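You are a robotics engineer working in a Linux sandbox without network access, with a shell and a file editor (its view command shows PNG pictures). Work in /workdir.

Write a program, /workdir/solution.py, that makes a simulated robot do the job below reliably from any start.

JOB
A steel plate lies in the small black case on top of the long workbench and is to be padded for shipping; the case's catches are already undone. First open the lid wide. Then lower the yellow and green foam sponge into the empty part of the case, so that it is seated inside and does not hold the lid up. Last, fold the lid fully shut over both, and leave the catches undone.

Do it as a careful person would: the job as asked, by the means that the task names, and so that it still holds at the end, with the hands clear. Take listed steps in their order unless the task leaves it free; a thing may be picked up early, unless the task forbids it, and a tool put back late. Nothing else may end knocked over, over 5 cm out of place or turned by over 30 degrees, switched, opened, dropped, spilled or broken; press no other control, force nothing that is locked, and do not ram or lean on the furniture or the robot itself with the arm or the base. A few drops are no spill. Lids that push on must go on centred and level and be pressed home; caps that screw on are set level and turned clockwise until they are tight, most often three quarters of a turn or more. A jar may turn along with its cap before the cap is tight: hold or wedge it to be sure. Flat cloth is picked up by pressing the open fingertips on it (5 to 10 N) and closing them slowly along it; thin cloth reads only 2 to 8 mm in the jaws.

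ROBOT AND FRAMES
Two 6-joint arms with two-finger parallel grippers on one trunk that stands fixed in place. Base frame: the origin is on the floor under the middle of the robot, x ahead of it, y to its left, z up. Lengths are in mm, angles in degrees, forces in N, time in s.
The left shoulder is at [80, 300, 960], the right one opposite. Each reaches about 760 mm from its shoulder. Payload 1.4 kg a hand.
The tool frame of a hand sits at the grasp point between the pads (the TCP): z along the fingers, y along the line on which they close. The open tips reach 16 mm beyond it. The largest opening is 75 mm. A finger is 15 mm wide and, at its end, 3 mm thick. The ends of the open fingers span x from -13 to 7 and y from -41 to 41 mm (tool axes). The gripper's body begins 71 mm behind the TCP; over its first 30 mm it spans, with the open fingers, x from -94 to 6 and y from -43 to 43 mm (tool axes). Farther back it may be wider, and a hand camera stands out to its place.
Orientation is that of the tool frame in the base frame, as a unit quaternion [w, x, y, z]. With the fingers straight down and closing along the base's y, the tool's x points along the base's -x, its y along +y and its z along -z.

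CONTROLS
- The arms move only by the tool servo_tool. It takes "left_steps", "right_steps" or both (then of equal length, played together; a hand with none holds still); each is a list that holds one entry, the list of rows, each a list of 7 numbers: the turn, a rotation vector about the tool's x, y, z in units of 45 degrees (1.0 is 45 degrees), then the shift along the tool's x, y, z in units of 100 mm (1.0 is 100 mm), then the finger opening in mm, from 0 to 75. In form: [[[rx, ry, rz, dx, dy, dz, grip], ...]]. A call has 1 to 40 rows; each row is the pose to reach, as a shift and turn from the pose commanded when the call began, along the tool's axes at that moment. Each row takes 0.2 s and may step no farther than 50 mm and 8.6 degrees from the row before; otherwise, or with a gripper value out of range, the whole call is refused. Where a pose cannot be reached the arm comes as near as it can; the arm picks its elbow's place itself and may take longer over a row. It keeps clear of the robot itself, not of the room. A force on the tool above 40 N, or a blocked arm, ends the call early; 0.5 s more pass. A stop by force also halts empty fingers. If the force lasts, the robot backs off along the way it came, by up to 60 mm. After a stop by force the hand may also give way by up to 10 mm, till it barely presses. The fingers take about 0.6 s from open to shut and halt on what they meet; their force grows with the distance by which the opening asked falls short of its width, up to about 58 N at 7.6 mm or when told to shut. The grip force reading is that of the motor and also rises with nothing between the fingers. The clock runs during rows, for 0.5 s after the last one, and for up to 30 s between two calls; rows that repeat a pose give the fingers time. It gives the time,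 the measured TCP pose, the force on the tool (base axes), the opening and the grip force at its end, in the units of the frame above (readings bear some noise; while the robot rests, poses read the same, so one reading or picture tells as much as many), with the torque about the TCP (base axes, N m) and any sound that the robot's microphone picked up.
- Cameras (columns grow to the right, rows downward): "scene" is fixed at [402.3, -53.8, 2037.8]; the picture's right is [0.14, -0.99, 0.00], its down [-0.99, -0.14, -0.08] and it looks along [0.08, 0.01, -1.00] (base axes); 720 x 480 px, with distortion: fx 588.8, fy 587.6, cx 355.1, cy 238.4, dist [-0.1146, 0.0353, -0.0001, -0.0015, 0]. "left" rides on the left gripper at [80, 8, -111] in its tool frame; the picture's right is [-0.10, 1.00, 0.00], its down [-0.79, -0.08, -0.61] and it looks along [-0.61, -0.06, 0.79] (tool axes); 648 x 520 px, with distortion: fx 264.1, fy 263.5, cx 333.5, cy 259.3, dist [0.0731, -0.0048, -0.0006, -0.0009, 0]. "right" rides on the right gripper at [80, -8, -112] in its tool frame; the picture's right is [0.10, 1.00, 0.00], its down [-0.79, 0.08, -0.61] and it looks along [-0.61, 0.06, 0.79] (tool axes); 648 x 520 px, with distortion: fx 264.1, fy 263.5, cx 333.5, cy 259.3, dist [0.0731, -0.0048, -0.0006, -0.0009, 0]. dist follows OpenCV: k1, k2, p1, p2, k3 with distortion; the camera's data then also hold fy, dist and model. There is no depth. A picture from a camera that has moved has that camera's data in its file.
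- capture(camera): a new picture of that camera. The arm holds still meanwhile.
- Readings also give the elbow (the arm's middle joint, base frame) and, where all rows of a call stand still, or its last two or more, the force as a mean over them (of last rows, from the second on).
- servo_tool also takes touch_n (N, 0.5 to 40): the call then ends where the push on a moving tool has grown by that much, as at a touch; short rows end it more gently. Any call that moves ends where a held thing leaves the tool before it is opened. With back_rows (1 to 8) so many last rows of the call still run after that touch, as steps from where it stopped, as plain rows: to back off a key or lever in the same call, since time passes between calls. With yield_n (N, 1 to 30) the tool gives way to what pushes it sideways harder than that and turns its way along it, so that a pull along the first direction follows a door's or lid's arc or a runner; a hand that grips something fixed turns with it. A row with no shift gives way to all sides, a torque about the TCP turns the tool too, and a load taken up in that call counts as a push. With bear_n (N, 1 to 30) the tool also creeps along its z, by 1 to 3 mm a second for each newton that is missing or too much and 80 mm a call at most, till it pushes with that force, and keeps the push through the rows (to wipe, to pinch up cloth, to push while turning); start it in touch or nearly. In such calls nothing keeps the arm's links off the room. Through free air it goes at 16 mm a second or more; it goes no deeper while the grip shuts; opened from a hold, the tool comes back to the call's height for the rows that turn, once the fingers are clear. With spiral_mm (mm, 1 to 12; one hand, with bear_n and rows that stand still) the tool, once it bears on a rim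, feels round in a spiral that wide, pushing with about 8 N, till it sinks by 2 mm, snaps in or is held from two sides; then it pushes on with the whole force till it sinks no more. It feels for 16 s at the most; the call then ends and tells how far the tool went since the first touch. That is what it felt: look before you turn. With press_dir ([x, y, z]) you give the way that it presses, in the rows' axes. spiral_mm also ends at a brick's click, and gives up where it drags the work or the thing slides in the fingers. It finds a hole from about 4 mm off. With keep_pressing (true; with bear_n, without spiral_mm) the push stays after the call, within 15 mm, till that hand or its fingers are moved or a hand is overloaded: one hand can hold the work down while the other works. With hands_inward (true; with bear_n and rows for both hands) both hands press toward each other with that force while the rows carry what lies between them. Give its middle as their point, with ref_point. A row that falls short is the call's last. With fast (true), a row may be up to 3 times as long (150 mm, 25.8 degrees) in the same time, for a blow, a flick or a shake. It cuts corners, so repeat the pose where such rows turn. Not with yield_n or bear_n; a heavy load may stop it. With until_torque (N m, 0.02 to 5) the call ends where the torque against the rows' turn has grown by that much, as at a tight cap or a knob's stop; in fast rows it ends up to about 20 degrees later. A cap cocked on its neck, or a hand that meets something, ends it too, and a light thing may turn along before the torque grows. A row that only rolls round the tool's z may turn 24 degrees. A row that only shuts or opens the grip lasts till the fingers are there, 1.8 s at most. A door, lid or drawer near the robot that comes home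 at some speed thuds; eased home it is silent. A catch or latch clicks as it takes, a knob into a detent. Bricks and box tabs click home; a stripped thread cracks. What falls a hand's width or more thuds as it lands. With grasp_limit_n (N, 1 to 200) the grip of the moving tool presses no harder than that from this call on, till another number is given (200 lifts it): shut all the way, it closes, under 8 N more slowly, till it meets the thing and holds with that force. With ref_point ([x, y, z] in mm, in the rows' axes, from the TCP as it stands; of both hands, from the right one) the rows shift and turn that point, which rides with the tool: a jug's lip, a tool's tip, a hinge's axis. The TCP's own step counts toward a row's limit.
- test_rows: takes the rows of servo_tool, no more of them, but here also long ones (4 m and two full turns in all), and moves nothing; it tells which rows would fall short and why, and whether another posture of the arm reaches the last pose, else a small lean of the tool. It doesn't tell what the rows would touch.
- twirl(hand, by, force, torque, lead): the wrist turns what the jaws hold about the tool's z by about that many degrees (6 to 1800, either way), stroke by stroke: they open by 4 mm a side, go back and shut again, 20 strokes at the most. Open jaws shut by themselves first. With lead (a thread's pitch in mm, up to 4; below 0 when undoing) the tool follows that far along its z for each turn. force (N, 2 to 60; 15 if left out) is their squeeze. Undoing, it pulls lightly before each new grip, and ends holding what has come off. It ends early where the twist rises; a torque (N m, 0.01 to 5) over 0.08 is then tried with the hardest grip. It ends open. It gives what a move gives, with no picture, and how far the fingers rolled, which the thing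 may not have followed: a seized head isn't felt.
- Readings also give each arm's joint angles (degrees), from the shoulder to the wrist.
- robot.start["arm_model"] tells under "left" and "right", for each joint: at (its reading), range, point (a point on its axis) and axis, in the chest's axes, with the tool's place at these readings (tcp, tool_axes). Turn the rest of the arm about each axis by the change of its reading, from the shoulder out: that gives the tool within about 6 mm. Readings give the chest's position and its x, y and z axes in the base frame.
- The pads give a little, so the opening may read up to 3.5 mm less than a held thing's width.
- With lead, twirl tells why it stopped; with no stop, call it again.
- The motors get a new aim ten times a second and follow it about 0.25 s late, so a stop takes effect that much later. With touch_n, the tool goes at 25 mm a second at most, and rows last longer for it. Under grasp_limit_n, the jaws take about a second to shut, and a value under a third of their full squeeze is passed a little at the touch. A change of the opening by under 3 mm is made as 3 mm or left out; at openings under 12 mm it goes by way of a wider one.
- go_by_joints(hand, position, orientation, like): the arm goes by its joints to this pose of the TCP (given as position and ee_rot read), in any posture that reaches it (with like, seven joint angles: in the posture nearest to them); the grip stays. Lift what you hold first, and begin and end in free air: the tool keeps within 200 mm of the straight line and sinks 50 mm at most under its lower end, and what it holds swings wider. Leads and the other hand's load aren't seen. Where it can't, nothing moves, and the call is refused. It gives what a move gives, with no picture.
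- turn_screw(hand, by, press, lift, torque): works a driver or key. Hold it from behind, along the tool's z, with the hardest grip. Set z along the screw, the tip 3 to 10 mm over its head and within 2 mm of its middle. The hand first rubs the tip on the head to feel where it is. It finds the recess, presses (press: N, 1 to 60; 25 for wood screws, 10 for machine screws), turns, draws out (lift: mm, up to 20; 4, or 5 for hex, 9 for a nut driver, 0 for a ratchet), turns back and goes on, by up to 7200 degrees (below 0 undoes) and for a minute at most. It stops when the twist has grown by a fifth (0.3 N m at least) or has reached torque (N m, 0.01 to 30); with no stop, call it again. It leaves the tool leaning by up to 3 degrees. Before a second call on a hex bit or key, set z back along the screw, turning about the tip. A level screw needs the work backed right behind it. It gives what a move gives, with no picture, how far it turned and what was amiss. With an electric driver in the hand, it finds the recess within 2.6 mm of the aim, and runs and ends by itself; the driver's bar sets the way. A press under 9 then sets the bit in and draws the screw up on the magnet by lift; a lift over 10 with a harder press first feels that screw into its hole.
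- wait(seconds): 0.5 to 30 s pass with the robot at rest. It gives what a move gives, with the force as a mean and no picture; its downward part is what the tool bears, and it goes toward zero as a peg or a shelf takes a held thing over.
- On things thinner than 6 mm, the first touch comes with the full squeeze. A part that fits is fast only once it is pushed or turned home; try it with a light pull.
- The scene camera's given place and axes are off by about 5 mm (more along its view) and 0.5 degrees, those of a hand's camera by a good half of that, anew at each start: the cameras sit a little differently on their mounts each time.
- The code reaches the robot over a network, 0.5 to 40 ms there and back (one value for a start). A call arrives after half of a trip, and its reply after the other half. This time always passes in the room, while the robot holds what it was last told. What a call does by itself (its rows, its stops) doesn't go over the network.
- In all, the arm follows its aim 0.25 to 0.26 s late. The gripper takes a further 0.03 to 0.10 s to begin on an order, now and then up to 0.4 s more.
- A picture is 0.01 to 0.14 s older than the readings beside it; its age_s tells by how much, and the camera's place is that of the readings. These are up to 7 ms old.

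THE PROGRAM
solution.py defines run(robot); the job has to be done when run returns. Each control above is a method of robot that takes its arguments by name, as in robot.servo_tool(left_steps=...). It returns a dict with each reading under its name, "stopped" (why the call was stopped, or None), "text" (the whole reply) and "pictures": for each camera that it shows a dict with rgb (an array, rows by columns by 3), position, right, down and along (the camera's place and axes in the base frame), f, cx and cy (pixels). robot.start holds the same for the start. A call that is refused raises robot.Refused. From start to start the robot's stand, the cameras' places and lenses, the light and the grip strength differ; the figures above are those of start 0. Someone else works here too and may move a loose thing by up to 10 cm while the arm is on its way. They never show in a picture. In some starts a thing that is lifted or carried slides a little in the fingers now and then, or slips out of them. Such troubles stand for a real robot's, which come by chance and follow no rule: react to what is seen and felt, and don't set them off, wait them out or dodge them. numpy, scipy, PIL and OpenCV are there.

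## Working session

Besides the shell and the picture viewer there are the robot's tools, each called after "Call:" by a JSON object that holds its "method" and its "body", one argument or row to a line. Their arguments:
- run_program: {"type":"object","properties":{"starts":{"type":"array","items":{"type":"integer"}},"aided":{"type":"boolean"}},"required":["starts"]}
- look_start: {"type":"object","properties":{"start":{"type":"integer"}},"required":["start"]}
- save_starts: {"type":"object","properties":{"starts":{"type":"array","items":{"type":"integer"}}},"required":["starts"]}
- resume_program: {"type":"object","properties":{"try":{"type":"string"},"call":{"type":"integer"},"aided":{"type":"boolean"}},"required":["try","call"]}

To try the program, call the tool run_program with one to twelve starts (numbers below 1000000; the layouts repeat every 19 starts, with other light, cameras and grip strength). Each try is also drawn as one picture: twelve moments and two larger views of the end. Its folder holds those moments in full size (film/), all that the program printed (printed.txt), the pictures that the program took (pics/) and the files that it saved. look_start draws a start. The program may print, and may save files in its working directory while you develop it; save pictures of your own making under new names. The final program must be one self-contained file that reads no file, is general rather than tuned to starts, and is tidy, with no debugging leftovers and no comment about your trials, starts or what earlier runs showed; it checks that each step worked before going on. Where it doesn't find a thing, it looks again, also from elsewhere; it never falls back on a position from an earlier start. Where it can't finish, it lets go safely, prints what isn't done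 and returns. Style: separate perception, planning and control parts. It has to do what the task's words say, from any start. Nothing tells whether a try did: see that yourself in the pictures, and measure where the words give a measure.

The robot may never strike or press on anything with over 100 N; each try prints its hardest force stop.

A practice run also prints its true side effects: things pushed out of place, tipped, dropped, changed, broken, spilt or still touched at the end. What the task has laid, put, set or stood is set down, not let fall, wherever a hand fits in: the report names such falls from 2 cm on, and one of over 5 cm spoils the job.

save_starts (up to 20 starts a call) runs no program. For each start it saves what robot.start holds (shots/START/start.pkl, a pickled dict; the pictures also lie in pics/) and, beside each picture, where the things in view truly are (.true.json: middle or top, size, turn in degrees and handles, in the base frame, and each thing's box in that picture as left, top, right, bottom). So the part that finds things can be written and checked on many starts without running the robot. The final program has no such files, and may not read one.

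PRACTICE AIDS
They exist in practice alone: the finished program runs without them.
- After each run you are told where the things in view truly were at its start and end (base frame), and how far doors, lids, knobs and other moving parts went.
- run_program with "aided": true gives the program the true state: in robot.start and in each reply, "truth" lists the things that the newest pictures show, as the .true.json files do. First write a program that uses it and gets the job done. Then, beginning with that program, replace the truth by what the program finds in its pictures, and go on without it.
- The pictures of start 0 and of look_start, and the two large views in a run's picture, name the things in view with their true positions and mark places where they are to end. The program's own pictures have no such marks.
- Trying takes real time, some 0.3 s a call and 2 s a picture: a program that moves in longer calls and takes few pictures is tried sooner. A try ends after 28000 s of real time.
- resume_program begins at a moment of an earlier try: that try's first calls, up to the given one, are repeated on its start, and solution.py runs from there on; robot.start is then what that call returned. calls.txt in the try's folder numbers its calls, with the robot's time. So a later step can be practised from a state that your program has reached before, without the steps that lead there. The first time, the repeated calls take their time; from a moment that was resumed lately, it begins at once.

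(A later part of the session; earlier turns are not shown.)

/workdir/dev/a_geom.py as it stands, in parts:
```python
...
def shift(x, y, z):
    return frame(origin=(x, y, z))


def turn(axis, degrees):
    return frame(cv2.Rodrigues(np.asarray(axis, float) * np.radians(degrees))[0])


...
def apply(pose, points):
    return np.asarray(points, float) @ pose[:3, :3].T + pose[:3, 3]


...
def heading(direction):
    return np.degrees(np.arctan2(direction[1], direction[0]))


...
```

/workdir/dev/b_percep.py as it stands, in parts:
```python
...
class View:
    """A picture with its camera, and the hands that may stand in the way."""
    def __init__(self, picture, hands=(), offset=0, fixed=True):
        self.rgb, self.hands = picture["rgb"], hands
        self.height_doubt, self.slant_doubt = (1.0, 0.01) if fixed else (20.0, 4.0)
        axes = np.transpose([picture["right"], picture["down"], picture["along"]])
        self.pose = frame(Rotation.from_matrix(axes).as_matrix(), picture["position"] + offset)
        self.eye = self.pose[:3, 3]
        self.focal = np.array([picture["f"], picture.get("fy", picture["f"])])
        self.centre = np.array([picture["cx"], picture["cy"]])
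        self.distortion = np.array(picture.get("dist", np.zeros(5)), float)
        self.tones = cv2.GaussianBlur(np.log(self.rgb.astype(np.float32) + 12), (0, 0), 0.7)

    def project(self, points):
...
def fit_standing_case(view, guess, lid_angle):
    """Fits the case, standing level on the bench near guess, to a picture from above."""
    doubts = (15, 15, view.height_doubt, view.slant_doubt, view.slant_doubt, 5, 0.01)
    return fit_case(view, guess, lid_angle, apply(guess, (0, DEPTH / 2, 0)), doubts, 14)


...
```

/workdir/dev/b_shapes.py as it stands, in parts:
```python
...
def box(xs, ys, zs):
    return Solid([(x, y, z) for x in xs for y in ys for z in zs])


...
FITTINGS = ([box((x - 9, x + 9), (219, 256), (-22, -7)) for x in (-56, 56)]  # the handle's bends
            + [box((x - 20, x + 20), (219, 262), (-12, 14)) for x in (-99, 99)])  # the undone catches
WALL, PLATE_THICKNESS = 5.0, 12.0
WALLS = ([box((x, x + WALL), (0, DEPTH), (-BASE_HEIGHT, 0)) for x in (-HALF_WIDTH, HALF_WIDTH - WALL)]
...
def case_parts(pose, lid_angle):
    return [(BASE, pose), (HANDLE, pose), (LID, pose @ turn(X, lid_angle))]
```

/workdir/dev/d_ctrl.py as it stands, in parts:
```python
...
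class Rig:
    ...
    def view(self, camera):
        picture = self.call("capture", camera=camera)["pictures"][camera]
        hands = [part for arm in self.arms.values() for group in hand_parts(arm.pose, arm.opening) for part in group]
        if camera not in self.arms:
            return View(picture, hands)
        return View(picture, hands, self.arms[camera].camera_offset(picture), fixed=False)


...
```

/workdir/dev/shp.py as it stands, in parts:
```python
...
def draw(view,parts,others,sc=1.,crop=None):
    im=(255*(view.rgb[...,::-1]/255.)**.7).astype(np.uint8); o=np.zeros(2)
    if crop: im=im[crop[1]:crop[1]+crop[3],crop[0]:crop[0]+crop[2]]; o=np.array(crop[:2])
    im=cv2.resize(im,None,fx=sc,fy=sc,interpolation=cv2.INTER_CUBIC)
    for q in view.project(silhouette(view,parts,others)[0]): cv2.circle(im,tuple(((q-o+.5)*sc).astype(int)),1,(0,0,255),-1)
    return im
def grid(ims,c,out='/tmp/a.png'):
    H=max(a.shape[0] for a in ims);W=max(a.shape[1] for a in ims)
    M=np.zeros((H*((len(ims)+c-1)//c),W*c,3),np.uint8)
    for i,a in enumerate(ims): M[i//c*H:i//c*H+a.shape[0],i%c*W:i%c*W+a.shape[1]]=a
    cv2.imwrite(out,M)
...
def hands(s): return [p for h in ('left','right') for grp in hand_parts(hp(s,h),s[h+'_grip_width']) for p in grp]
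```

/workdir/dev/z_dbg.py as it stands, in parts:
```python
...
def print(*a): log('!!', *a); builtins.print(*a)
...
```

```bash
cd /workdir; cut -c1-190 runs/018_start14/log.txt | head -110
```

```text
    fit_mount [-0.4  2.9 -1.7] 0.94
    fit_mount [ 0.9  0.7 -0.3] 0.97
!! #1 left hand out of reach, approached as far as the arm can row 1 (row 1: joint 4 at its end (1 is at the shoulder); short by 7.0 mm and 0.0 degrees)
#1 t0.8 l [ 306  303 1033] e[0 0 0] 0.0 g75.0/0.1 el87 lid=-0 sp=[420,190,936],y0,p0,r0 case=[521,-3,939],-152
#2 t1.6 l [ 306  303 1033] e[0 0 0] 0.0 g75.0/0.3 el87 lid=-0 sp=[420,190,936],y0,p0,r0 case=[521,-3,939],-152
#3 t3.1 l [ 271  400 1017] e[1 0 2] 0.6 g75.0/0.1 el106 lid=-0 sp=[420,190,936],y0,p0,r0
!! #4 right hand out of reach, approached as far as the arm can row 1 (row 1: joint 4 at its end (1 is at the shoulder); short by 8.0 mm and 0.0 degrees)
#4 t3.8 r [ 238 -461 1034] e[0 0 0] 0.0 g75.0/0.1 el91 lid=-0 sp=[420,190,936],y0,p0,r0
#5 t4.5 r [ 238 -461 1034] e[0 0 0] 0.0 g75.0/0.0 el91 lid=-0 sp=[420,190,936],y0,p0,r0
#6 t5.8 r [ 270 -402 1016] e[ 0 -2  1] 0.4 g75.0/0.1 el106 lid=-0 sp=[420,190,936],y0,p0,r0
    find_case [ 572.4 -119.7  957.9] 28.3 ang -0 m 0.97
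#10 t11.1 r [ 282 -108 1070] e[ 1 -2  2] 0.7 g58.0/0.0 el155 lid=-0 sp=[420,190,936],y0,p0,r0 case=[521,-3,939],-152
#11 t12.7 r [ 299  -68 1021] e[0 0 2] 0.7 g58.0/0.1 el161 lid=-0 sp=[420,190,936],y0,p0,r0 case=[521,-3,939],-152
    track_case [14.6 -2.7 -5.9] [ 1.3  2.7 -2.3] ang -0.1 m 0.94 tcp [-227.9  184.4   68.6]
#13 t16.2 l [ 436  133 1039] e[-1  2  1] 0.7 g50.0/0.1 el90 lid=-0 sp=[420,190,936],y0,p0,r0 case=[521,-3,939],-152
    track_case [ 9.8 -0.9  7. ] [-1.5 -1.2  1.1] ang -0.0 m 0.98 tcp [ -8.3 293.   74.5]
#15 t21.0 l [ 472   86 1029] e[0 0 7] 1.1 g50.0/0.1 el99 lid=-0 sp=[420,190,936],y0,p0,r0 case=[521,-3,939],-152
    track_case [-3.1  2.1 -0.8] [-0.4 -0.1 -0.5] ang 0.0 m 0.91 tcp [  1.6 230.8  62.7]
#17 t22.4 l [ 474   82 1007] e[1 1 8] 1.0 g50.0/0.0 el103 lid=-0 sp=[420,190,936],y0,p0,r0 case=[521,-3,939],-152
#18 t23.9 l [474  77 989] e[0 0 8] 1.0 g50.0/0.0 el106 lid=-0 sp=[420,190,936],y0,p0,r0 case=[521,-3,939],-152
#19 t26.3 l [477  72 992] e[-4  8 -7] 2.8 g50.2/0.7 el103 lid=-0 sp=[420,190,936],y0,p0,r0 case=[521,-3,939],-152
#20 t29.0 l [ 479   73 1001] e[ -3  10 -21] 4.3 g50.2/1.1 el102 lid=0.5 sp=[420,190,936],y0,p0,r0 case=[521,-3,939],-152
#21 t32.5 l [ 485   60 1053] e[  1   5 -15] 2.4 g50.2/1.4 el91 lid=15.5 sp=[420,190,936],y0,p0,r0 case=[521,-3,939],-152
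    track_case [ 1.1  1.1 -1.4] [ 0.2 -0.1  0. ] ang 15.1 m 0.96 tcp [-229.1  183.    68.7]
#23 t35.2 r [ 348  -54 1009] e[-1 -2 -1] 0.7 g58.0/0.0 el154 lid=15.6 sp=[420,190,936],y0,p0,r0 case=[521,-3,939],-152
    track_case [0.3 3.1 0.6] [ 0.1 -0.1 -0.1] ang 15.4 m 0.99 tcp [-181.4  171.6   58.6]
#25 t37.9 r [ 391  -30 1010] e[-1 -2 -2] 0.6 g58.0/0.0 el144 lid=15.7 sp=[420,190,936],y0,p0,r0 case=[521,-3,939],-152
#26 t38.8 r [ 392  -29 1010] e[-1 -2 -3] 0.4 g31.0/0.1 el144 lid=15.7 sp=[420,190,936],y0,p0,r0 case=[521,-3,939],-152
#27 t41.5 l [ 445  136 1071] e[ 3 -1 -2] 0.5 g50.0/0.0 el97 lid=14.2 sp=[420,190,936],y0,p0,r0 case=[521,-3,939],-152
#28 t44.7 l [ 272  397 1017] e[ 2 -3  2] 0.6 g75.0/0.0 el106 lid=14.2 sp=[420,190,936],y0,p0,r0 case=[521,-3,939],-152
#29 t48.8 r [ 422  -87 1086] e[ -2   5 -11] 1.9 g31.1/0.4 el136 lid=46.8 sp=[420,190,936],y0,p0,r0 case=[521,-3,939],-152
    track_case [-1.8  2.1  0.1] [ 0.5 -0.   0.6] ang 46.7 m 0.94 tcp [-130.1  110.7  139.7]
#31 t53.0 r [ 469 -184 1122] e[-3  1 -4] 1.0 g31.0/0.7 el128 lid=85.4 sp=[420,190,936],y0,p0,r0 case=[521,-3,939],-152
    track_case [-1.5  3.4  0.1] [1.  0.3 0.1] ang 84.8 m 0.94 tcp [-132.9    1.1  181.7]
#33 t57.9 r [ 495 -236 1112] e[-4  5  2] 1.4 g31.1/0.2 el127 lid=105 sp=[420,190,936],y0,p0,r0 case=[521,-3,939],-152
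#34 t58.9 r [ 496 -238 1112] e[-3  4  2] 0.7 g58.1/0.1 el127 lid=105 sp=[420,190,936],y0,p0,r0 case=[521,-3,939],-152
#35 t61.4 r [ 419 -279 1115] e[2 0 3] 0.6 g58.1/0.0 el138 lid=105 sp=[420,190,936],y0,p0,r0 case=[521,-3,939],-152
    follow_case [ 586.7 -116.8  957.8] 28.3 ang -0 m 0.73
#37 t75.1 r [ 296 -103 1068] e[1 0 0] 0.3 g58.1/0.1 el154 lid=105 sp=[420,190,936],y0,p0,r0 case=[521,-3,939],-152
#38 t76.7 r [ 314  -65 1022] e[1 0 3] 0.5 g58.1/0.1 el159 lid=105 sp=[420,190,936],y0,p0,r0 case=[521,-3,939],-152
    track_case [ 8.3  2.1 -3. ] [-0.7  6.2 -2.5] ang -0.1 m 0.98 tcp [-223.9  176.8   66. ]
#40 t80.3 l [ 451  136 1040] e[-1  2  2] 0.7 g50.0/0.0 el86 lid=105 sp=[420,190,936],y0,p0,r0 case=[521,-3,939],-152
    track_case [  7.7 -26.9  -9.8] [-0.7 -1.3  0.9] ang -0.0 m 0.88 tcp [  6.8 313.7  92.8]
#42 t86.5 l [ 484   63 1013] e[-1  0  9] 1.0 g50.0/0.1 el98 lid=105 sp=[420,190,936],y0,p0,r0 case=[521,-3,939],-152
    track_case [  0.7 -10.3   3.1] [2.6 1.9 0.6] ang 0.0 m 0.81 tcp [  4.3 243.3  60.2]
#44 t89.5 l [488  49 990] e[ 0  1 11] 1.4 g49.9/0.0 el97 lid=105 sp=[420,190,936],y0,p0,r0 case=[521,-3,939],-152
#45 t91.0 l [495  42 987] e[ 6 -2 30] 4.1 g49.7/0.1 el98 lid=105 sp=[420,190,936],y0,p0,r0 case=[521,-3,939],-152
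#46 t92.3 l [496  40 987] e[11 -7 45] 7.1 g49.4/0.0 el101 lid=105 sp=[420,190,936],y0,p0,r0 case=[521,-3,939],-152
#47 t93.7 l [495  41 988] e[ 16 -11  61] 10.4 g49.1/0.0 el104 lid=105 sp=[420,190,936],y0,p0,r0 case=[521,-3,939],-152
#48 t95.0 l [493  41 988] e[ 18 -14  78] 13.1 g49.0/0.0 el106 lid=105 sp=[420,190,936],y0,p0,r0 case=[521,-3,939],-152
#49 t100.7 l [497  32 986] e[0 1 8] 0.7 g50.0/0.1 el96 lid=105 sp=[420,190,936],y0,p0,r0 case=[521,-3,939],-152
#50 t104.1 l [ 499   29 1001] e[ 1  1 -8] 1.0 g50.0/0.0 el93 lid=105 sp=[420,190,936],y0,p0,r0 case=[521,-3,939],-152
#51 t107.6 l [ 503   18 1053] e[ 0  0 -1] 0.2 g50.0/0.0 el82 lid=105 sp=[420,190,936],y0,p0,r0 case=[521,-3,939],-152
    track_case [-0.3 -0.  -0.3] [ 0.  -0.1  0. ] ang -0.3 m 0.98 tcp [-223.4  175.5   64.8]
!! Starting the step over: the lid is not raised.
#53 t109.8 l [ 482   59 1085] e[ 4 -2 -1] 0.6 g50.0/0.1 el84 lid=105 sp=[420,190,936],y0,p0,r0 case=[521,-3,939],-152
#54 t110.6 l [ 482   59 1084] e[ 4 -2 -2] 0.6 g50.0/0.1 el84 lid=105 sp=[420,190,936],y0,p0,r0 case=[521,-3,939],-152
#55 t114.5 l [ 273  398 1017] e[ 3 -1  2] 0.8 g75.0/0.0 el106 lid=105 sp=[420,190,936],y0,p0,r0 case=[521,-3,939],-152
#56 t116.2 r [ 264  -93 1028] e[2 1 3] 0.5 g58.1/0.0 el165 lid=105 sp=[420,190,936],y0,p0,r0 case=[521,-3,939],-152
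#57 t116.9 r [ 263  -94 1028] e[2 1 3] 0.5 g58.1/0.0 el166 lid=105 sp=[420,190,936],y0,p0,r0 case=[521,-3,939],-152
#58 t121.5 r [ 270 -399 1015] e[0 1 0] 0.5 g75.0/0.0 el107 lid=105 sp=[420,190,936],y0,p0,r0
    follow_case [ 588.2 -110.8  957.8] 30.6 ang -0 m 0.68
#60 t133.1 r [ 298 -111 1069] e[ 1 -2  1] 0.9 g58.0/0.1 el156 lid=105 sp=[420,190,936],y0,p0,r0 case=[521,-3,939],-152
#61 t134.6 r [ 313  -71 1022] e[ 0 -1  4] 0.6 g58.0/0.0 el161 lid=105 sp=[420,190,936],y0,p0,r0 case=[521,-3,939],-152
    track_case [ 7.3 -0.1  0.1] [-0.5  6.7 -4. ] ang -0.8 m 0.98 tcp [-222.6  177.8   63.7]
#63 t138.2 l [ 441  137 1038] e[-2  2  0] 0.7 g50.0/0.0 el90 lid=105 sp=[420,190,936],y0,p0,r0 case=[521,-3,939],-152
    track_case [ 12.2 -30.7  -9.1] [-0.4 -1.9 -0.5] ang -0.0 m 0.87 tcp [  4.9 320.4  89.8]
#65 t143.8 l [ 482   60 1013] e[1 0 8] 0.9 g50.0/0.0 el99 lid=105 sp=[420,190,936],y0,p0,r0 case=[521,-3,939],-152
    track_case [-2.3 -9.1  6.6] [ 2.8  3.  -0.9] ang -0.0 m 0.77 tcp [  7.3 240.2  56.1]
#67 t146.7 l [481  46 999] e[-1  0  5] 0.8 g50.0/0.1 el96 lid=105 sp=[420,190,936],y0,p0,r0 case=[521,-3,939],-152
#68 t148.0 l [485  43 988] e[ 2 -1 12] 1.2 g49.9/0.2 el96 lid=105 sp=[420,190,936],y0,p0,r0 case=[521,-3,939],-152
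#69 t148.9 l [487  42 988] e[ 5 -3 16] 2.4 g49.8/0.0 el97 lid=105 sp=[420,190,936],y0,p0,r0 case=[521,-3,939],-152
#70 t149.9 l [486  42 988] e[ 8 -4 21] 3.5 g49.7/0.0 el99 lid=105 sp=[420,190,936],y0,p0,r0 case=[521,-3,939],-152
#71 t150.8 l [486  42 988] e[10 -6 26] 4.7 g49.6/0.1 el100 lid=105 sp=[420,190,936],y0,p0,r0 case=[521,-3,939],-152
#72 t154.1 l [489  31 994] e[-2  2  2] 0.4 g50.0/0.0 el95 lid=105 sp=[420,190,936],y0,p0,r0 case=[521,-3,939],-152
#73 t156.5 l [ 494   27 1008] e[ 2  1 -4] 0.3 g50.0/0.1 el93 lid=105 sp=[420,190,936],y0,p0,r0 case=[521,-3,939],-152
#74 t160.0 l [ 496   16 1061] e[-1  1  4] 0.8 g50.0/0.0 el82 lid=105 sp=[420,190,936],y0,p0,r0 case=[521,-3,939],-152
    track_case [-0.2 -0.2 -0.1] [ 0.2 -0.1 -0. ] ang -1.0 m 0.98 tcp [-222.3  177.    62.2]
!! Starting the step over: the lid is not raised.
#76 t162.0 l [ 476   57 1090] e[ 3 -2 -1] 0.4 g50.0/0.0 el83 lid=105 sp=[420,190,936],y0,p0,r0 case=[521,-3,939],-152
#77 t162.8 l [ 476   57 1089] e[ 3 -2 -1] 0.3 g50.0/0.1 el83 lid=105 sp=[420,190,936],y0,p0,r0 case=[521,-3,939],-152
#78 t166.7 l [ 272  397 1017] e[ 2 -3  2] 0.4 g75.0/0.1 el106 lid=105 sp=[420,190,936],y0,p0,r0 case=[521,-3,939],-152
#79 t168.6 r [ 265 -100 1028] e[2 2 3] 0.6 g58.0/0.1 el167 lid=105 sp=[420,190,936],y0,p0,r0 case=[521,-3,939],-152
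#80 t169.3 r [ 264 -100 1028] e[2 2 3] 0.6 g58.0/0.1 el167 lid=105 sp=[420,190,936],y0,p0,r0 case=[521,-3,939],-152
#81 t173.9 r [ 269 -399 1014] e[-1  1 -1] 0.5 g75.0/0.2 el107 lid=105 sp=[420,190,936],y0,p0,r0
    follow_case [ 571.  -117.8  957.5] 27.9 ang 105 m 0.72
    fit_sponge [409.4 182.6 939.5] d[ 1.2 -0.2 -0. ] rot [ 0.  -0.  -0.5] m 1.00
    fit_sponge [409.6 182.6 939.5] d[ 1.3 -0.2 -0. ] rot [ 0.  -0.  -0.4] m 1.00
    fit_sponge [409.7 182.6 939.5] d[ 0.6 -0.5 -0. ] rot [0.  0.  1.5] m 1.00
    fit_sponge [410.  182.7 939.5] d[ 0.9 -0.4 -0. ] rot [0.  0.  2.1] m 1.00
    fit_sponge [409.1 181.8 941.5] d[ 1.5 -0.2 -0. ] rot [ -0.    0.  177.9] m 1.00
    fit_sponge [408.9 181.8 941.5] d[ 1.3 -0.1 -0. ] rot [ -0.    0.  177.9] m 1.00
    fit_sponge [410.1 182.3 939.5] d[ 0.9 -0.2  0. ] rot [ 0.   0.  29.1] m 0.35
    fit_sponge [410.1 183.6 939.5] d[1.  1.1 0. ] rot [ 0.   0.  28.1] m 0.38
    empty_span [-145.    5.]
    is_seated False [ -2.4 341.  -18. ]
    plan_transfer grip [-20.    0.   11.5] tilt 40 bed [-70. 143. -17.] -82
#83 t188.1 l [ 328  182 1024] e[-1 -1  3] 0.4 g75.0/0.0 el116 lid=105 sp=[420,190,936],y0,p0,r0 case=[521,-3,939],-152
    fit_sponge [417.4 184.9 949.4] d[-1.2  0.4  1.1] rot [-2.2  0.2  1.5] m 0.95
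    fit_sponge [417.8 184.8 949.2] d[-0.8  0.2  0.9] rot [-2.3  0.   1.7] m 0.93
    fit_sponge [419.1 184.9 948.5] d[-5.6 -2.3  4.5] rot [-1.9 -0.3  2.5] m 0.91
    fit_sponge [419.  186.3 948.5] d[-5.7 -0.9  4.5] rot [-0.9 -0.2  5.2] m 0.87
    fit_sponge [416.9 185.1 949.6] d[-3.3  5.1  2.8] rot [  0.3   4.5 179.9] m 0.93
    fit_sponge [417.6 185.  949.3] d[-2.7  5.   2.5] rot [  0.1   4.8 179.8] m 0.92
    fit_sponge [427.5 192.1 943.7] d[-3.4  5.5  4.9] rot [ 0.6 -0.4 24.8] m 0.36
    fit_sponge [428.  192.3 943.3] d[-3.   5.6  4.5] rot [ 0.5 -0.6 27.7] m 0.34
#85 t191.9 l [380 187 994] e[-3  1 -1] 0.6 g75.0/0.1 el116 lid=105 sp=[420,190,936],y0,p0,r0 case=[521,-3,939],-152
    fit_sponge [418.2 186.6 947.3] d[ 0.8  1.7 -2.1] rot [-2.6  0.2  1.4] m 0.90
#87 t193.3 l [394 186 985] e[-1  0  2] 0.3 g75.0/0.1 el116 lid=105 sp=[420,190,936],y0,p0,r0 case=[521,-3,939],-152
    fit_sponge [419.1 186.5 946.1] d[ 0.9 -0.1 -1.2] rot [-2.8 -0.2  1.5] m 0.84
```

```bash
cd /workdir; ls runs/018_start9 runs/018_start14 | head -120 | tr '\n' ' '; cat dev/shp.py dev/u7.py dev/mont.py
```

```text
runs/018_start14: calls.txt film film.png log.txt pics printed.txt snap007_left.pkl snap008_right.pkl snap009_scene.pkl snap012_right.pkl snap014_left.pkl snap016_left.pkl snap022_right.pkl snap024_right.pkl snap030_right.pkl snap032_right.pkl snap036_scene.pkl snap039_right.pkl snap041_left.pkl snap043_left.pkl snap052_right.pkl snap059_scene.pkl snap062_right.pkl snap064_left.pkl snap066_left.pkl snap075_right.pkl snap082_scene.pkl snap084_left.pkl snap086_left.pkl snap088_left.pkl snap090_left.pkl snap092_left.pkl snap094_left.pkl snap097_left.pkl snap098_left.pkl snap103_left.pkl snap109_scene.pkl snap111_right.pkl snap114_right.pkl snap119_right.pkl snap121_right.pkl snap123_right.pkl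 snap130_right.pkl solution.py state.pkl  runs/018_start9: calls.txt film film.png log.txt pics printed.txt snap007_left.pkl snap008_right.pkl snap009_scene.pkl snap014_scene.pkl snap019_scene.pkl snap022_right.pkl snap024_left.pkl snap026_left.pkl snap033_right.pkl snap036_right.pkl snap042_right.pkl snap044_right.pkl snap048_scene.pkl snap050_left.pkl snap052_left.pkl snap054_left.pkl snap056_left.pkl snap058_left.pkl snap060_left.pkl snap063_left.pkl snap064_left.pkl snap069_left.pkl snap075_scene.pkl snap077_right.pkl snap080_right.pkl snap084_right.pkl snap086_right.pkl snap088_right.pkl snap095_right.pkl solution.py state.pkl for f in ('a_geom.py','b_shapes.py','b_percep.py'): exec(open('/workdir/dev/'+f).read())
import pickle, time, glob
from scipy.optimize import least_squares
from scipy.sparse import lil_matrix
np.set_printoptions(precision=2, suppress=True, linewidth=170)
def hp(s,h):
    w,x,y,z=s[h+'_ee_rot']; return frame(Rotation.from_quat([x,y,z,w]).as_matrix(),s[h+'_position'])
def edge_pts(view,parts,others,edges,reach=3):
    points,normals,owners=silhouette(view,parts,others)
    px=view.project(points); out=view.project(points+.5*normals)-px; out/=norm(out,axis=1,keepdims=True)
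    off=np.arange(-reach-1.5,reach+1.6,.5); E=edges(view,px[:,None]+off[:,None]*out[:,None]); off=off[3:-3]
    k=E.argmax(1); q=E.max(1); ok=(q>.25)&(k>0)&(k<len(off)-1)
    i=np.arange(len(k))[ok]; k=k[ok]; a,b,c=E[i,k-1],E[i,k],E[i,k+1]
    r=off[k]+.25*(a-c)/np.minimum(a-2*b+c,-1e-6)
    uv=px[ok]+r[:,None]*out[ok]
    K=np.array([[view.focal[0],0,view.centre[0]],[0,view.focal[1],view.centre[1]],[0,0,1]])
    xy=cv2.undistortPointsIter(uv[:,None],K,view.distortion,None,None,(3,30,1e-8))[:,0]
    return np.c_[xy,np.ones(len(xy))],uv,owners[ok],points[ok]
def sdist(view,corners,rays):
    # signed angular distance (px) of rays from the cone round the corners (camera frame)
    L=apply(inverse(view.pose),corners); L/=norm(L,axis=1,keepdims=True)
    h=ConvexHull(np.vstack([L,[0,0,0]])); pl=h.equations[(h.simplices==len(L)).any(1),:3]
    return ((rays/norm(rays,axis=1,keepdims=True))@pl.T).max(1)*view.focal[0]
def solve(obs,corners_fn,p0,psig,nsig):
    # obs: (view,rays,owners,ctx,n0); corners_fn(p,ctx,n)->list of corner arrays
    k=len(p0); m=len(obs[0][4])
    def f(x):
        r=[(x[:k]-p0)/psig]
        for i,(v,rays,own,ctx,n0) in enumerate(obs):
            n=x[k+i*m:k+i*m+m]; C=corners_fn(x[:k],ctx,n); d=np.zeros(len(rays))
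            for j,c in enumerate(C):
                if (own==j).any(): d[own==j]=sdist(v,c,rays[own==j])
            r+=[np.sign(d)*np.sqrt(np.log1p((d/.7)**2))*.6,n/(nsig(ctx) if callable(nsig) else nsig)]
        return np.concatenate(r)
    x0=np.concatenate([p0]+[o[4] for o in obs]); S=lil_matrix((len(f(x0)),len(x0)),dtype=int); S[:,:k]=1; a=k
    for i,o in enumerate(obs): b=a+len(o[1])+m; S[a:b,k+i*m:k+i*m+m]=1; a=b
    from scipy.optimize._numdiff import approx_derivative
    def jac(x): return approx_derivative(f,x,'2-point',abs_step=.02,sparsity=S).toarray()
    r=least_squares(f,x0,jac,max_nfev=15)
    print('cost',round(r.cost,1),'n',len(r.fun))
    return r.x[:k],r.x[k:].reshape(-1,m)
def draw(view,parts,others,sc=1.,crop=None):
    im=(255*(view.rgb[...,::-1]/255.)**.7).astype(np.uint8); o=np.zeros(2)
    if crop: im=im[crop[1]:crop[1]+crop[3],crop[0]:crop[0]+crop[2]]; o=np.array(crop[:2])
    im=cv2.resize(im,None,fx=sc,fy=sc,interpolation=cv2.INTER_CUBIC)
    for q in view.project(silhouette(view,parts,others)[0]): cv2.circle(im,tuple(((q-o+.5)*sc).astype(int)),1,(0,0,255),-1)
    return im
def grid(ims,c,out='/tmp/a.png'):
    H=max(a.shape[0] for a in ims);W=max(a.shape[1] for a in ims)
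    M=np.zeros((H*((len(ims)+c-1)//c),W*c,3),np.uint8)
    for i,a in enumerate(ims): M[i//c*H:i//c*H+a.shape[0],i%c*W:i%c*W+a.shape[1]]=a
    cv2.imwrite(out,M)
def mount_of(n,h):
    s=pickle.load(open(f'/workdir/shots/{n}/start.pkl','rb')); return fit_mount(s['pictures'][h],hp(s,h),s[h+'_grip_width'])
def hands(s): return [p for h in ('left','right') for grp in hand_parts(hp(s,h),s[h+'_grip_width']) for p in grp]
exec(open('/workdir/dev/shp.py').read())
import sys
ims=[]
for f in sys.argv[1:]:
    s=pickle.load(open(f,'rb')); cam=f.split('_')[-1][:-4]
    s0=pickle.load(open(f.rsplit('/',1)[0]+'/snap004_right.pkl','rb'))
    off=hp(s,cam)[:3,:3]@fit_mount(s0['pictures'][cam],hp(s0,cam),s0[cam+'_grip_width'])[0]
    v=View(s['pictures'][cam],hands(s),off)
    T=s['truth']; T=T['things'] if isinstance(T,dict) else T
    lid=[t for t in T if t['name']=='small socket case lid'][0]
    C=shift(*lid['pivot'])@turn(Z,heading(lid['axis'])); piv=hp(s,cam)[:3,3]
    fits=[]
    for o in np.vstack([np.zeros(3), np.eye(3), -np.eye(3)])*10:
        c,a,m=fit_case(v,shift(*o)@C,lid['now'],piv,(18,18,12,4,4,4,.01),40); fits.append(fit_case(v,c,a,piv,(5,5,5,1.5,1.5,1.5,5),8))
    c,a,m=max(fits,key=lambda f:f[2]); print(f,lid['now'],[(round(f[1],1),round(f[2],2)) for f in fits],apply(inverse(c),piv))
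    ims.append(draw(v,case_parts(c,a),[(x,c) for x in FITTINGS],1.5,(250,0,350,330)))
grid(ims,3)
import sys,cv2,numpy as np
# usage: mont.py out gamma cols scale files...
out,g,cols,sc=sys.argv[1],float(sys.argv[2]),int(sys.argv[3]),float(sys.argv[4])
ims=[]
for f in sys.argv[5:]:
    a=cv2.imread(f); a=(255*(a/255.)**g).astype(np.uint8)
    a=cv2.resize(a,None,fx=sc,fy=sc,interpolation=cv2.INTER_AREA if sc<1 else cv2.INTER_CUBIC)
    cv2.putText(a,'/'.join(f.split('/')[-3:]),(4,14),0,.45,(0,255,255),1); ims.append(a)
H=max(a.shape[0] for a in ims);W=max(a.shape[1] for a in ims)
M=np.zeros((H*((len(ims)+cols-1)//cols),W*cols,3),np.uint8)
for i,a in enumerate(ims): M[i//cols*H:i//cols*H+a.shape[0],i%cols*W:i%cols*W+a.shape[1]]=a
cv2.imwrite(out,M)
```

```bash
cd /workdir; cat > dev/w1.py <<'EOF'
exec(open('/workdir/dev/shp.py').read())
import sys
fs=['runs/018_start9/snap009_scene.pkl','runs/018_start9/snap019_scene.pkl','runs/018_start14/snap009_scene.pkl','runs/018_start14/snap036_scene.pkl','runs/018_start14/snap082_scene.pkl','runs/018_start13/'+sorted(x for x in __import__('os').listdir('runs/018_start13') if 'scene' in x)[1]]
ims=[]
for f in fs:
    s=pickle.load(open(f,'rb'))
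    im=s['pictures']['scene']['rgb'][...,::-1].copy()
    cv2.putText(im,f,(4,14),0,.45,(0,255,255),1)
    ims.append(im)
grid(ims,2)
EOF
python3 dev/w1.py
```

```text
(no output)
```

View /tmp/a.png

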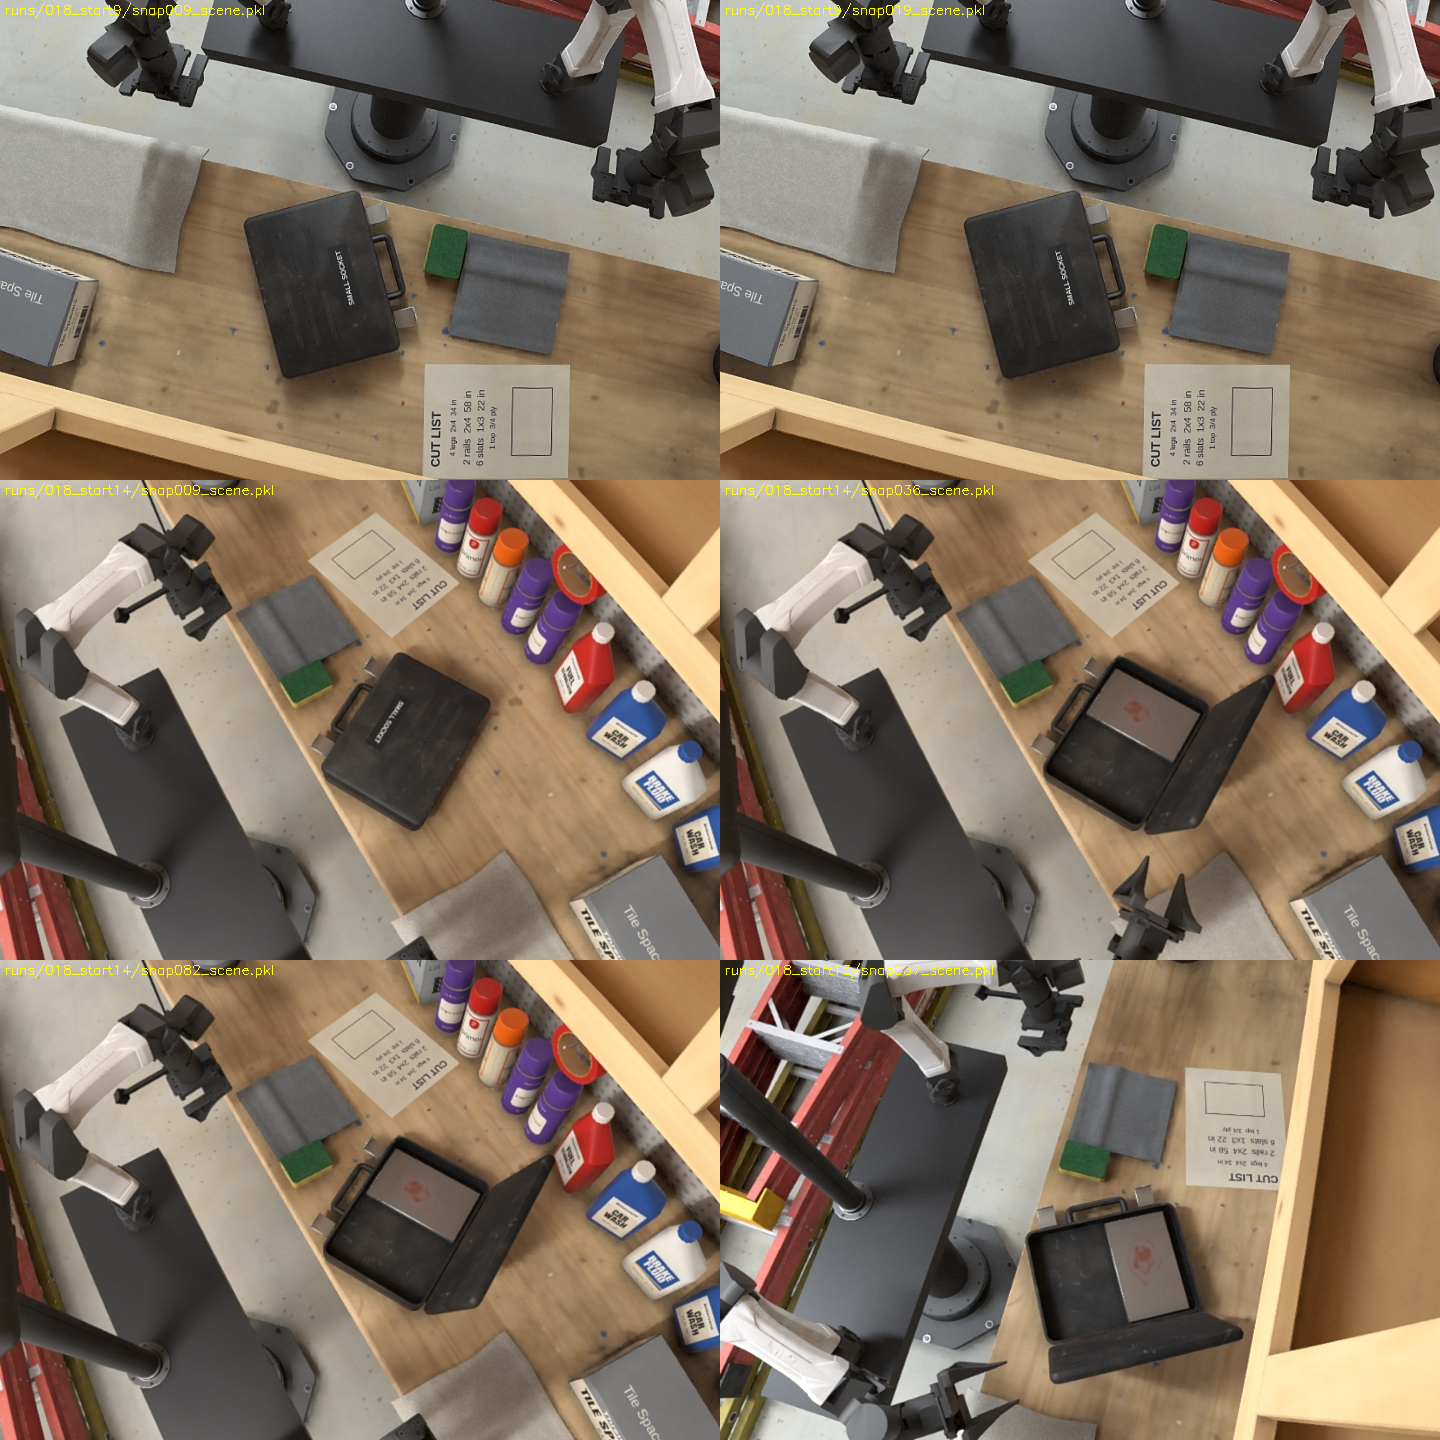

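```bash
cd /workdir; cat > dev/w2.py <<'EOF'
exec(open('/workdir/dev/shp.py').read())
import sys,os
def things(s):
    T=s['truth']; T=T['things'] if isinstance(T,dict) else T
    return {t['name']:t for t in T}
ims=[]
for f in sorted(glob.glob('runs/01[78]_start*/snap*_scene.pkl')):
    s=pickle.load(open(f,'rb')); T=things(s); lid=T['small socket case lid']
    if lid['now']<50: continue
    v=View(s['pictures']['scene'],hands(s))
    C=shift(*lid['pivot'])@turn(Z,heading(lid['axis']))
    a=fit_standing_case(v,C,105.); a=fit_standing_case(v,a.case,105.)
    b=fit_standing_case(v,a.case,0.)
    print(f[5:],lid['now'],'open %.2f shut %.2f'%(a.matched,b.matched),a.case[:3,3]-C[:3,3])
    if a.matched<.86 and len(ims)<6:
        c=v.project(apply(C,(0,60,20))).astype(int); crop=(max(0,c[0]-150),max(0,c[1]-130),300,260)
        ims.append(draw(v,case_parts(a.case,105),[(x,a.case) for x in FITTINGS],2.,crop))
grid(ims,3)
EOF
python3 dev/w2.py
```

```text
017_start3/snap035_scene.pkl 105.0 open 0.97 shut 0.62 [1.02 9.1  0.03]
017_start3/snap061_scene.pkl 105.0 open 0.97 shut 0.66 [0.91 9.19 0.07]
017_start4/snap036_scene.pkl 105.0 open 0.92 shut 0.75 [ 2.04 -3.15  0.22]
017_start4/snap062_scene.pkl 105.0 open 0.90 shut 0.62 [ 1.95 -3.2   0.25]
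017_start5/snap033_scene.pkl 105.0 open 0.91 shut 0.65 [ 3.97 16.05 -0.19]
017_start5/snap060_scene.pkl 105.0 open 0.91 shut 0.62 [ 3.78 15.95 -0.17]
017_start6/snap035_scene.pkl 105.0 open 0.92 shut 0.76 [-4.35  7.72  0.05]
017_start6/snap051_scene.pkl 105.0 open 0.93 shut 0.73 [-4.17  7.65  0.04]
017_start6/snap057_scene.pkl 105.0 open 0.95 shut 0.75 [-4.32  7.57 -0.01]
017_start6/snap063_scene.pkl 105.0 open 0.94 shut 0.75 [-4.44  7.66  0.02]
017_start6/snap069_scene.pkl 105.0 open 0.93 shut 0.73 [-4.28  7.65  0.09]
017_start6/snap075_scene.pkl 105.0 open 0.93 shut 0.73 [-4.41  7.57  0.04]
017_start6/snap081_scene.pkl 105.0 open 0.93 shut 0.73 [-4.29  7.71  0.04]
017_start6/snap087_scene.pkl 105.0 open 0.93 shut 0.74 [-4.18  7.63  0.02]
017_start6/snap093_scene.pkl 105.0 open 0.93 shut 0.72 [-4.4   7.61  0.09]
017_start6/snap099_scene.pkl 105.0 open 0.94 shut 0.73 [-4.35  7.63  0.06]
017_start6/snap105_scene.pkl 105.0 open 0.92 shut 0.73 [-4.33  7.64  0.04]
017_start6/snap111_scene.pkl 105.0 open 0.95 shut 0.73 [-4.32  7.75  0.01]
017_start6/snap117_scene.pkl 105.0 open 0.92 shut 0.74 [-4.41  7.59  0.04]
017_start7/snap034_scene.pkl 105.0 open 0.95 shut 0.74 [  7.21 -10.65  -0.07]
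017_start7/snap059_scene.pkl 105.0 open 0.95 shut 0.63 [  7.18 -10.63  -0.05]
017_start8/snap032_scene.pkl 105.0 open 0.99 shut 0.60 [ 5.89 -4.18 -0.08]
017_start8/snap057_scene.pkl 105.0 open 0.99 shut 0.60 [ 5.83 -4.1  -0.08]
018_start10/snap038_scene.pkl 105.0 open 0.97 shut 0.75 [2.91 4.64 0.23]
018_start10/snap066_scene.pkl 105.0 open 0.96 shut 0.75 [2.93 4.68 0.28]
018_start11/snap038_scene.pkl 105.0 open 0.69 shut 0.59 [13.72 -8.56 -0.48]
018_start11/snap065_scene.pkl 105.0 open 0.82 shut 0.56 [14.21 -8.35 -0.54]
018_start12/snap037_scene.pkl 105.0 open 0.93 shut 0.82 [ 9.65 -3.06  0.27]
018_start12/snap065_scene.pkl 105.0 open 0.94 shut 0.81 [ 9.68 -2.98  0.35]
018_start13/snap037_scene.pkl 105.0 open 0.64 shut 0.58 [ 0.97 -2.82 -0.3 ]
018_start13/snap064_scene.pkl 105.0 open 0.68 shut 0.61 [ 0.62 -2.98 -0.34]
018_start14/snap036_scene.pkl 105.0 open 0.70 shut 0.66 [-11.04  -0.86  -0.47]
018_start14/snap059_scene.pkl 105.0 open 0.71 shut 0.67 [-11.19  -0.81  -0.48]
018_start14/snap082_scene.pkl 105.0 open 0.71 shut 0.68 [-11.22  -0.86  -0.48]
018_start14/snap109_scene.pkl 105.0 open 0.72 shut 0.68 [-11.16  -0.86  -0.51]
018_start15/snap037_scene.pkl 105.0 open 0.98 shut 0.72 [14.45  7.91  0.14]
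018_start15/snap063_scene.pkl 105.0 open 0.97 shut 0.73 [14.51  7.95  0.14]
018_start6/snap037_scene.pkl 105.0 open 0.93 shut 0.73 [-4.45  7.74  0.04]
018_start6/snap063_scene.pkl 105.0 open 0.93 shut 0.75 [-4.51  7.67  0.09]
018_start9/snap048_scene.pkl 105.0 open 0.92 shut 0.69 [ 5.43 -8.55 -0.05]
018_start9/snap075_scene.pkl 105.0 open 0.92 shut 0.69 [ 5.51 -8.47 -0.01]
```

View /tmp/a.png

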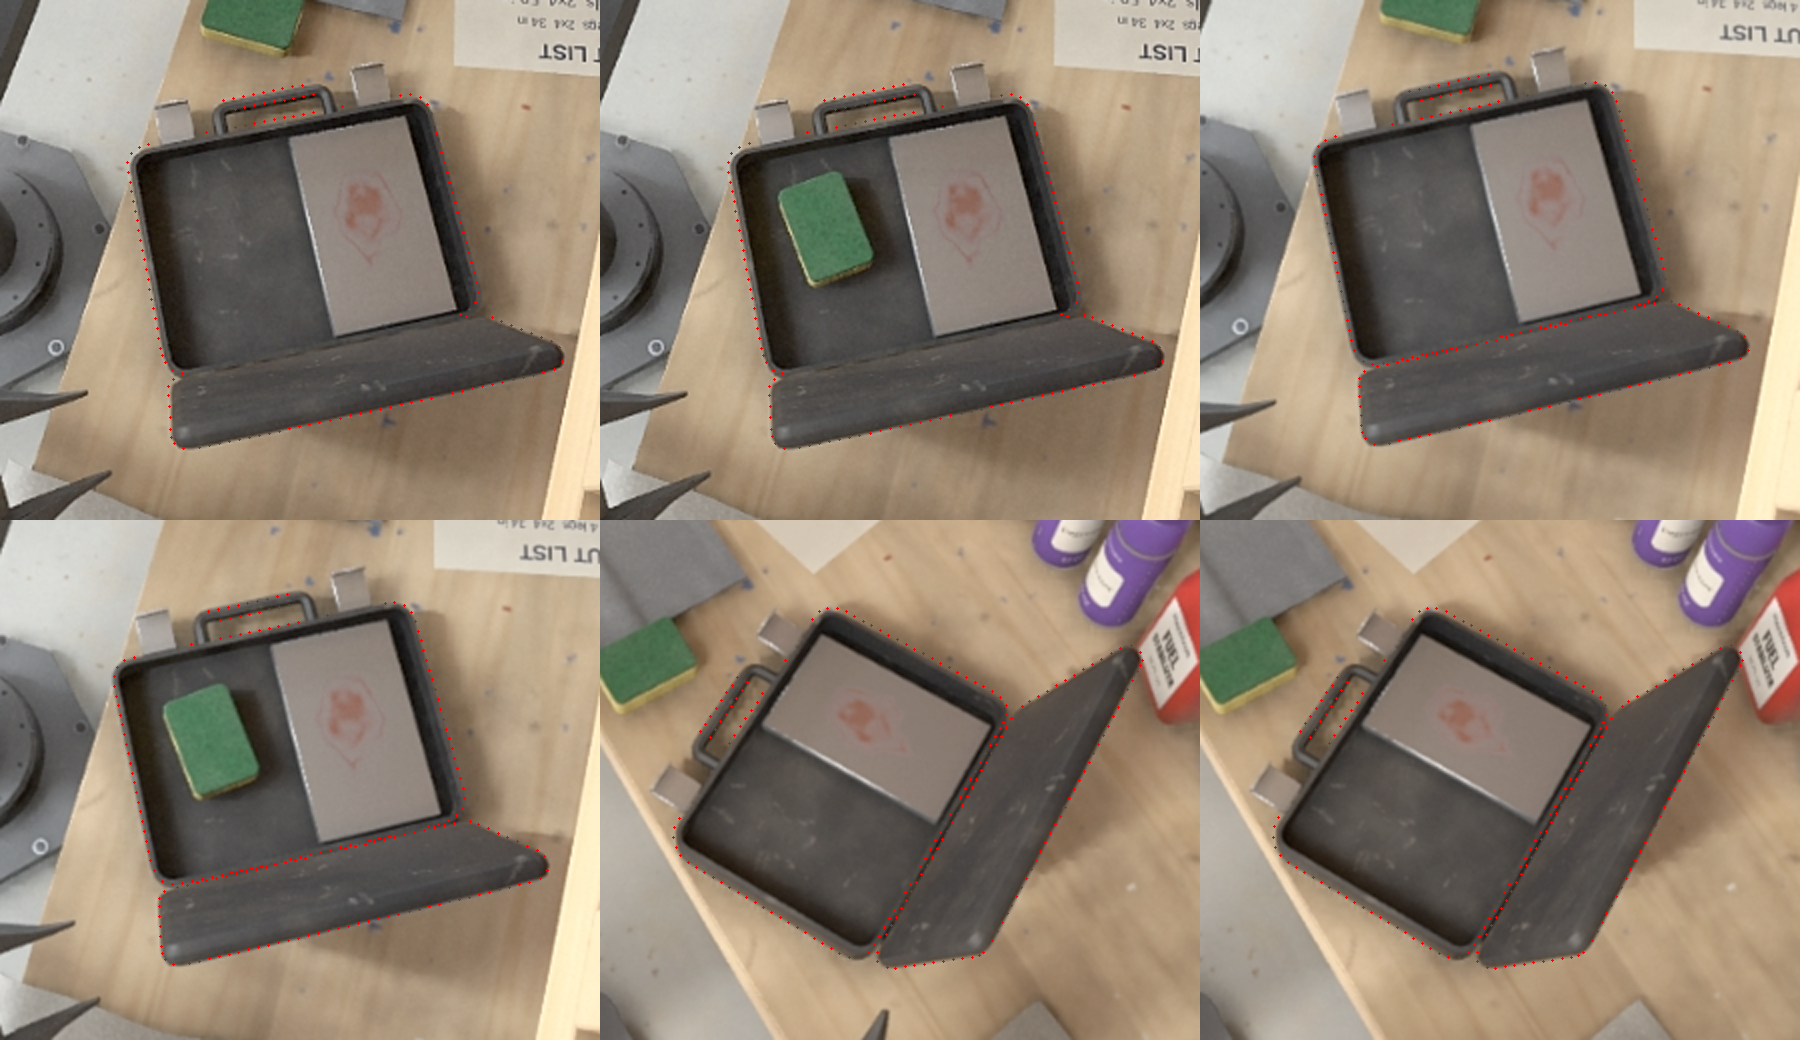

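```bash
cd /workdir; mkdir -p dev/v2; cp dev/[a-e]_*.py dev/v2/; python3 - <<'EOF'
import re
def sub(f,a,b):
    s=open(f).read(); assert s.count(a)==1,(f,a,s.count(a)); open(f,'w').write(s.replace(a,b))
f='dev/b_shapes.py'
sub(f,"""            + [box((x - 20, x + 20), (219, 262), (-12, 14)) for x in (-99, 99)])  # the undone catches
""","""            + [box((x - 20, x + 20), (219, 262), (-12, 14)) for x in (-99, 99)]  # the undone catches
            + [box((-138, 138), (-8, 6), (-8, 6))])  # the hinge
""")
f='dev/b_percep.py'
sub(f,"""        self.height_doubt, self.slant_doubt = (1.0, 0.01) if fixed else (20.0, 4.0)
""","""        self.slant_doubt = 0.01 if fixed else 4.0
""")
sub(f,"""    doubts = (15, 15, view.height_doubt, view.slant_doubt, view.slant_doubt, 5, 0.01)
""","""    doubts = (15, 15, 15, view.slant_doubt, view.slant_doubt, 5, 0.01)
""")
EOF
python3 dev/w2.py
```

```text
017_start3/snap035_scene.pkl 105.0 open 0.98 shut 0.98 [0.82 9.1  0.62]
017_start3/snap061_scene.pkl 105.0 open 1.00 shut 0.98 [0.48 9.3  1.29]
017_start4/snap036_scene.pkl 105.0 open 0.89 shut 0.81 [ 1.63 -2.08  2.61]
017_start4/snap062_scene.pkl 105.0 open 0.91 shut 0.91 [ 1.39 -1.93  3.24]
017_start5/snap033_scene.pkl 105.0 open 0.89 shut 0.90 [ 5.97 18.32 -7.03]
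017_start5/snap060_scene.pkl 105.0 open 0.90 shut 0.88 [ 4.71 17.29 -4.18]
017_start6/snap035_scene.pkl 105.0 open 0.93 shut 0.93 [-3.02  5.83 -2.37]
017_start6/snap051_scene.pkl 105.0 open 0.93 shut 0.93 [-2.94  5.78 -2.77]
017_start6/snap057_scene.pkl 105.0 open 0.93 shut 0.92 [-2.59  5.82 -3.4 ]
017_start6/snap063_scene.pkl 105.0 open 0.90 shut 0.91 [-2.92  5.84 -2.78]
017_start6/snap069_scene.pkl 105.0 open 0.94 shut 0.92 [-2.57  5.76 -3.49]
017_start6/snap075_scene.pkl 105.0 open 0.93 shut 0.93 [-2.92  5.94 -2.68]
017_start6/snap081_scene.pkl 105.0 open 0.92 shut 0.93 [-3.    5.76 -2.81]
017_start6/snap087_scene.pkl 105.0 open 0.89 shut 0.93 [-3.01  6.15 -1.61]
017_start6/snap093_scene.pkl 105.0 open 0.93 shut 0.93 [-2.88  5.94 -2.67]
017_start6/snap099_scene.pkl 105.0 open 0.92 shut 0.93 [-2.96  5.79 -3.  ]
017_start6/snap105_scene.pkl 105.0 open 0.91 shut 0.93 [-3.12  5.79 -2.51]
017_start6/snap111_scene.pkl 105.0 open 0.94 shut 0.93 [-2.7   5.79 -3.22]
017_start6/snap117_scene.pkl 105.0 open 0.94 shut 0.93 [-2.96  5.86 -2.68]
017_start7/snap034_scene.pkl 105.0 open 0.99 shut 1.00 [  7.6  -10.93  -1.2 ]
017_start7/snap059_scene.pkl 105.0 open 0.99 shut 0.99 [  7.61 -11.04  -1.18]
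017_start8/snap032_scene.pkl 105.0 open 1.00 shut 0.98 [ 6.55 -4.3  -1.7 ]
017_start8/snap057_scene.pkl 105.0 open 1.00 shut 0.98 [ 6.39 -4.24 -1.39]
018_start10/snap038_scene.pkl 105.0 open 0.93 shut 0.89 [3.44 4.14 0.52]
018_start10/snap066_scene.pkl 105.0 open 0.92 shut 0.90 [3.33 4.22 0.88]
018_start11/snap038_scene.pkl 105.0 open 0.88 shut 0.95 [ 19.4   -3.97 -33.13]
018_start11/snap065_scene.pkl 105.0 open 0.93 shut 0.93 [ 19.38  -4.05 -32.22]
018_start12/snap037_scene.pkl 105.0 open 0.99 shut 1.00 [ 5.38  0.09 10.37]
018_start12/snap065_scene.pkl 105.0 open 0.99 shut 0.99 [ 5.43 -0.03 10.23]
018_start13/snap037_scene.pkl 105.0 open 0.90 shut 0.97 [  3.3   -0.79 -22.53]
018_start13/snap064_scene.pkl 105.0 open 0.88 shut 0.92 [  3.36  -0.85 -21.44]
018_start14/snap036_scene.pkl 105.0 open 0.99 shut 0.93 [ -5.05   1.14 -21.13]
018_start14/snap059_scene.pkl 105.0 open 0.98 shut 0.95 [ -4.97   1.11 -21.18]
018_start14/snap082_scene.pkl 105.0 open 0.95 shut 0.95 [ -4.69   1.18 -21.96]
018_start14/snap109_scene.pkl 105.0 open 0.99 shut 0.93 [ -5.12   1.14 -20.83]
018_start15/snap037_scene.pkl 105.0 open 0.94 shut 0.91 [15.21  7.44 -0.47]
018_start15/snap063_scene.pkl 105.0 open 0.94 shut 0.91 [15.28  7.45 -0.54]
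018_start6/snap037_scene.pkl 105.0 open 0.94 shut 0.93 [-2.98  5.92 -2.68]
018_start6/snap063_scene.pkl 105.0 open 0.91 shut 0.93 [-2.69  5.7  -3.58]
018_start9/snap048_scene.pkl 105.0 open 0.92 shut 0.86 [ 6.27 -9.31 -3.8 ]
018_start9/snap075_scene.pkl 105.0 open 0.90 shut 0.86 [ 5.05 -8.13  1.65]Traceback (most recent call last):
  File "/workdir/dev/w2.py", line 18, in <module>
    grid(ims,3)
    ~~~~^^^^^^^
  File "<string>", line 49, in grid
ValueError: max() iterable argument is empty
```

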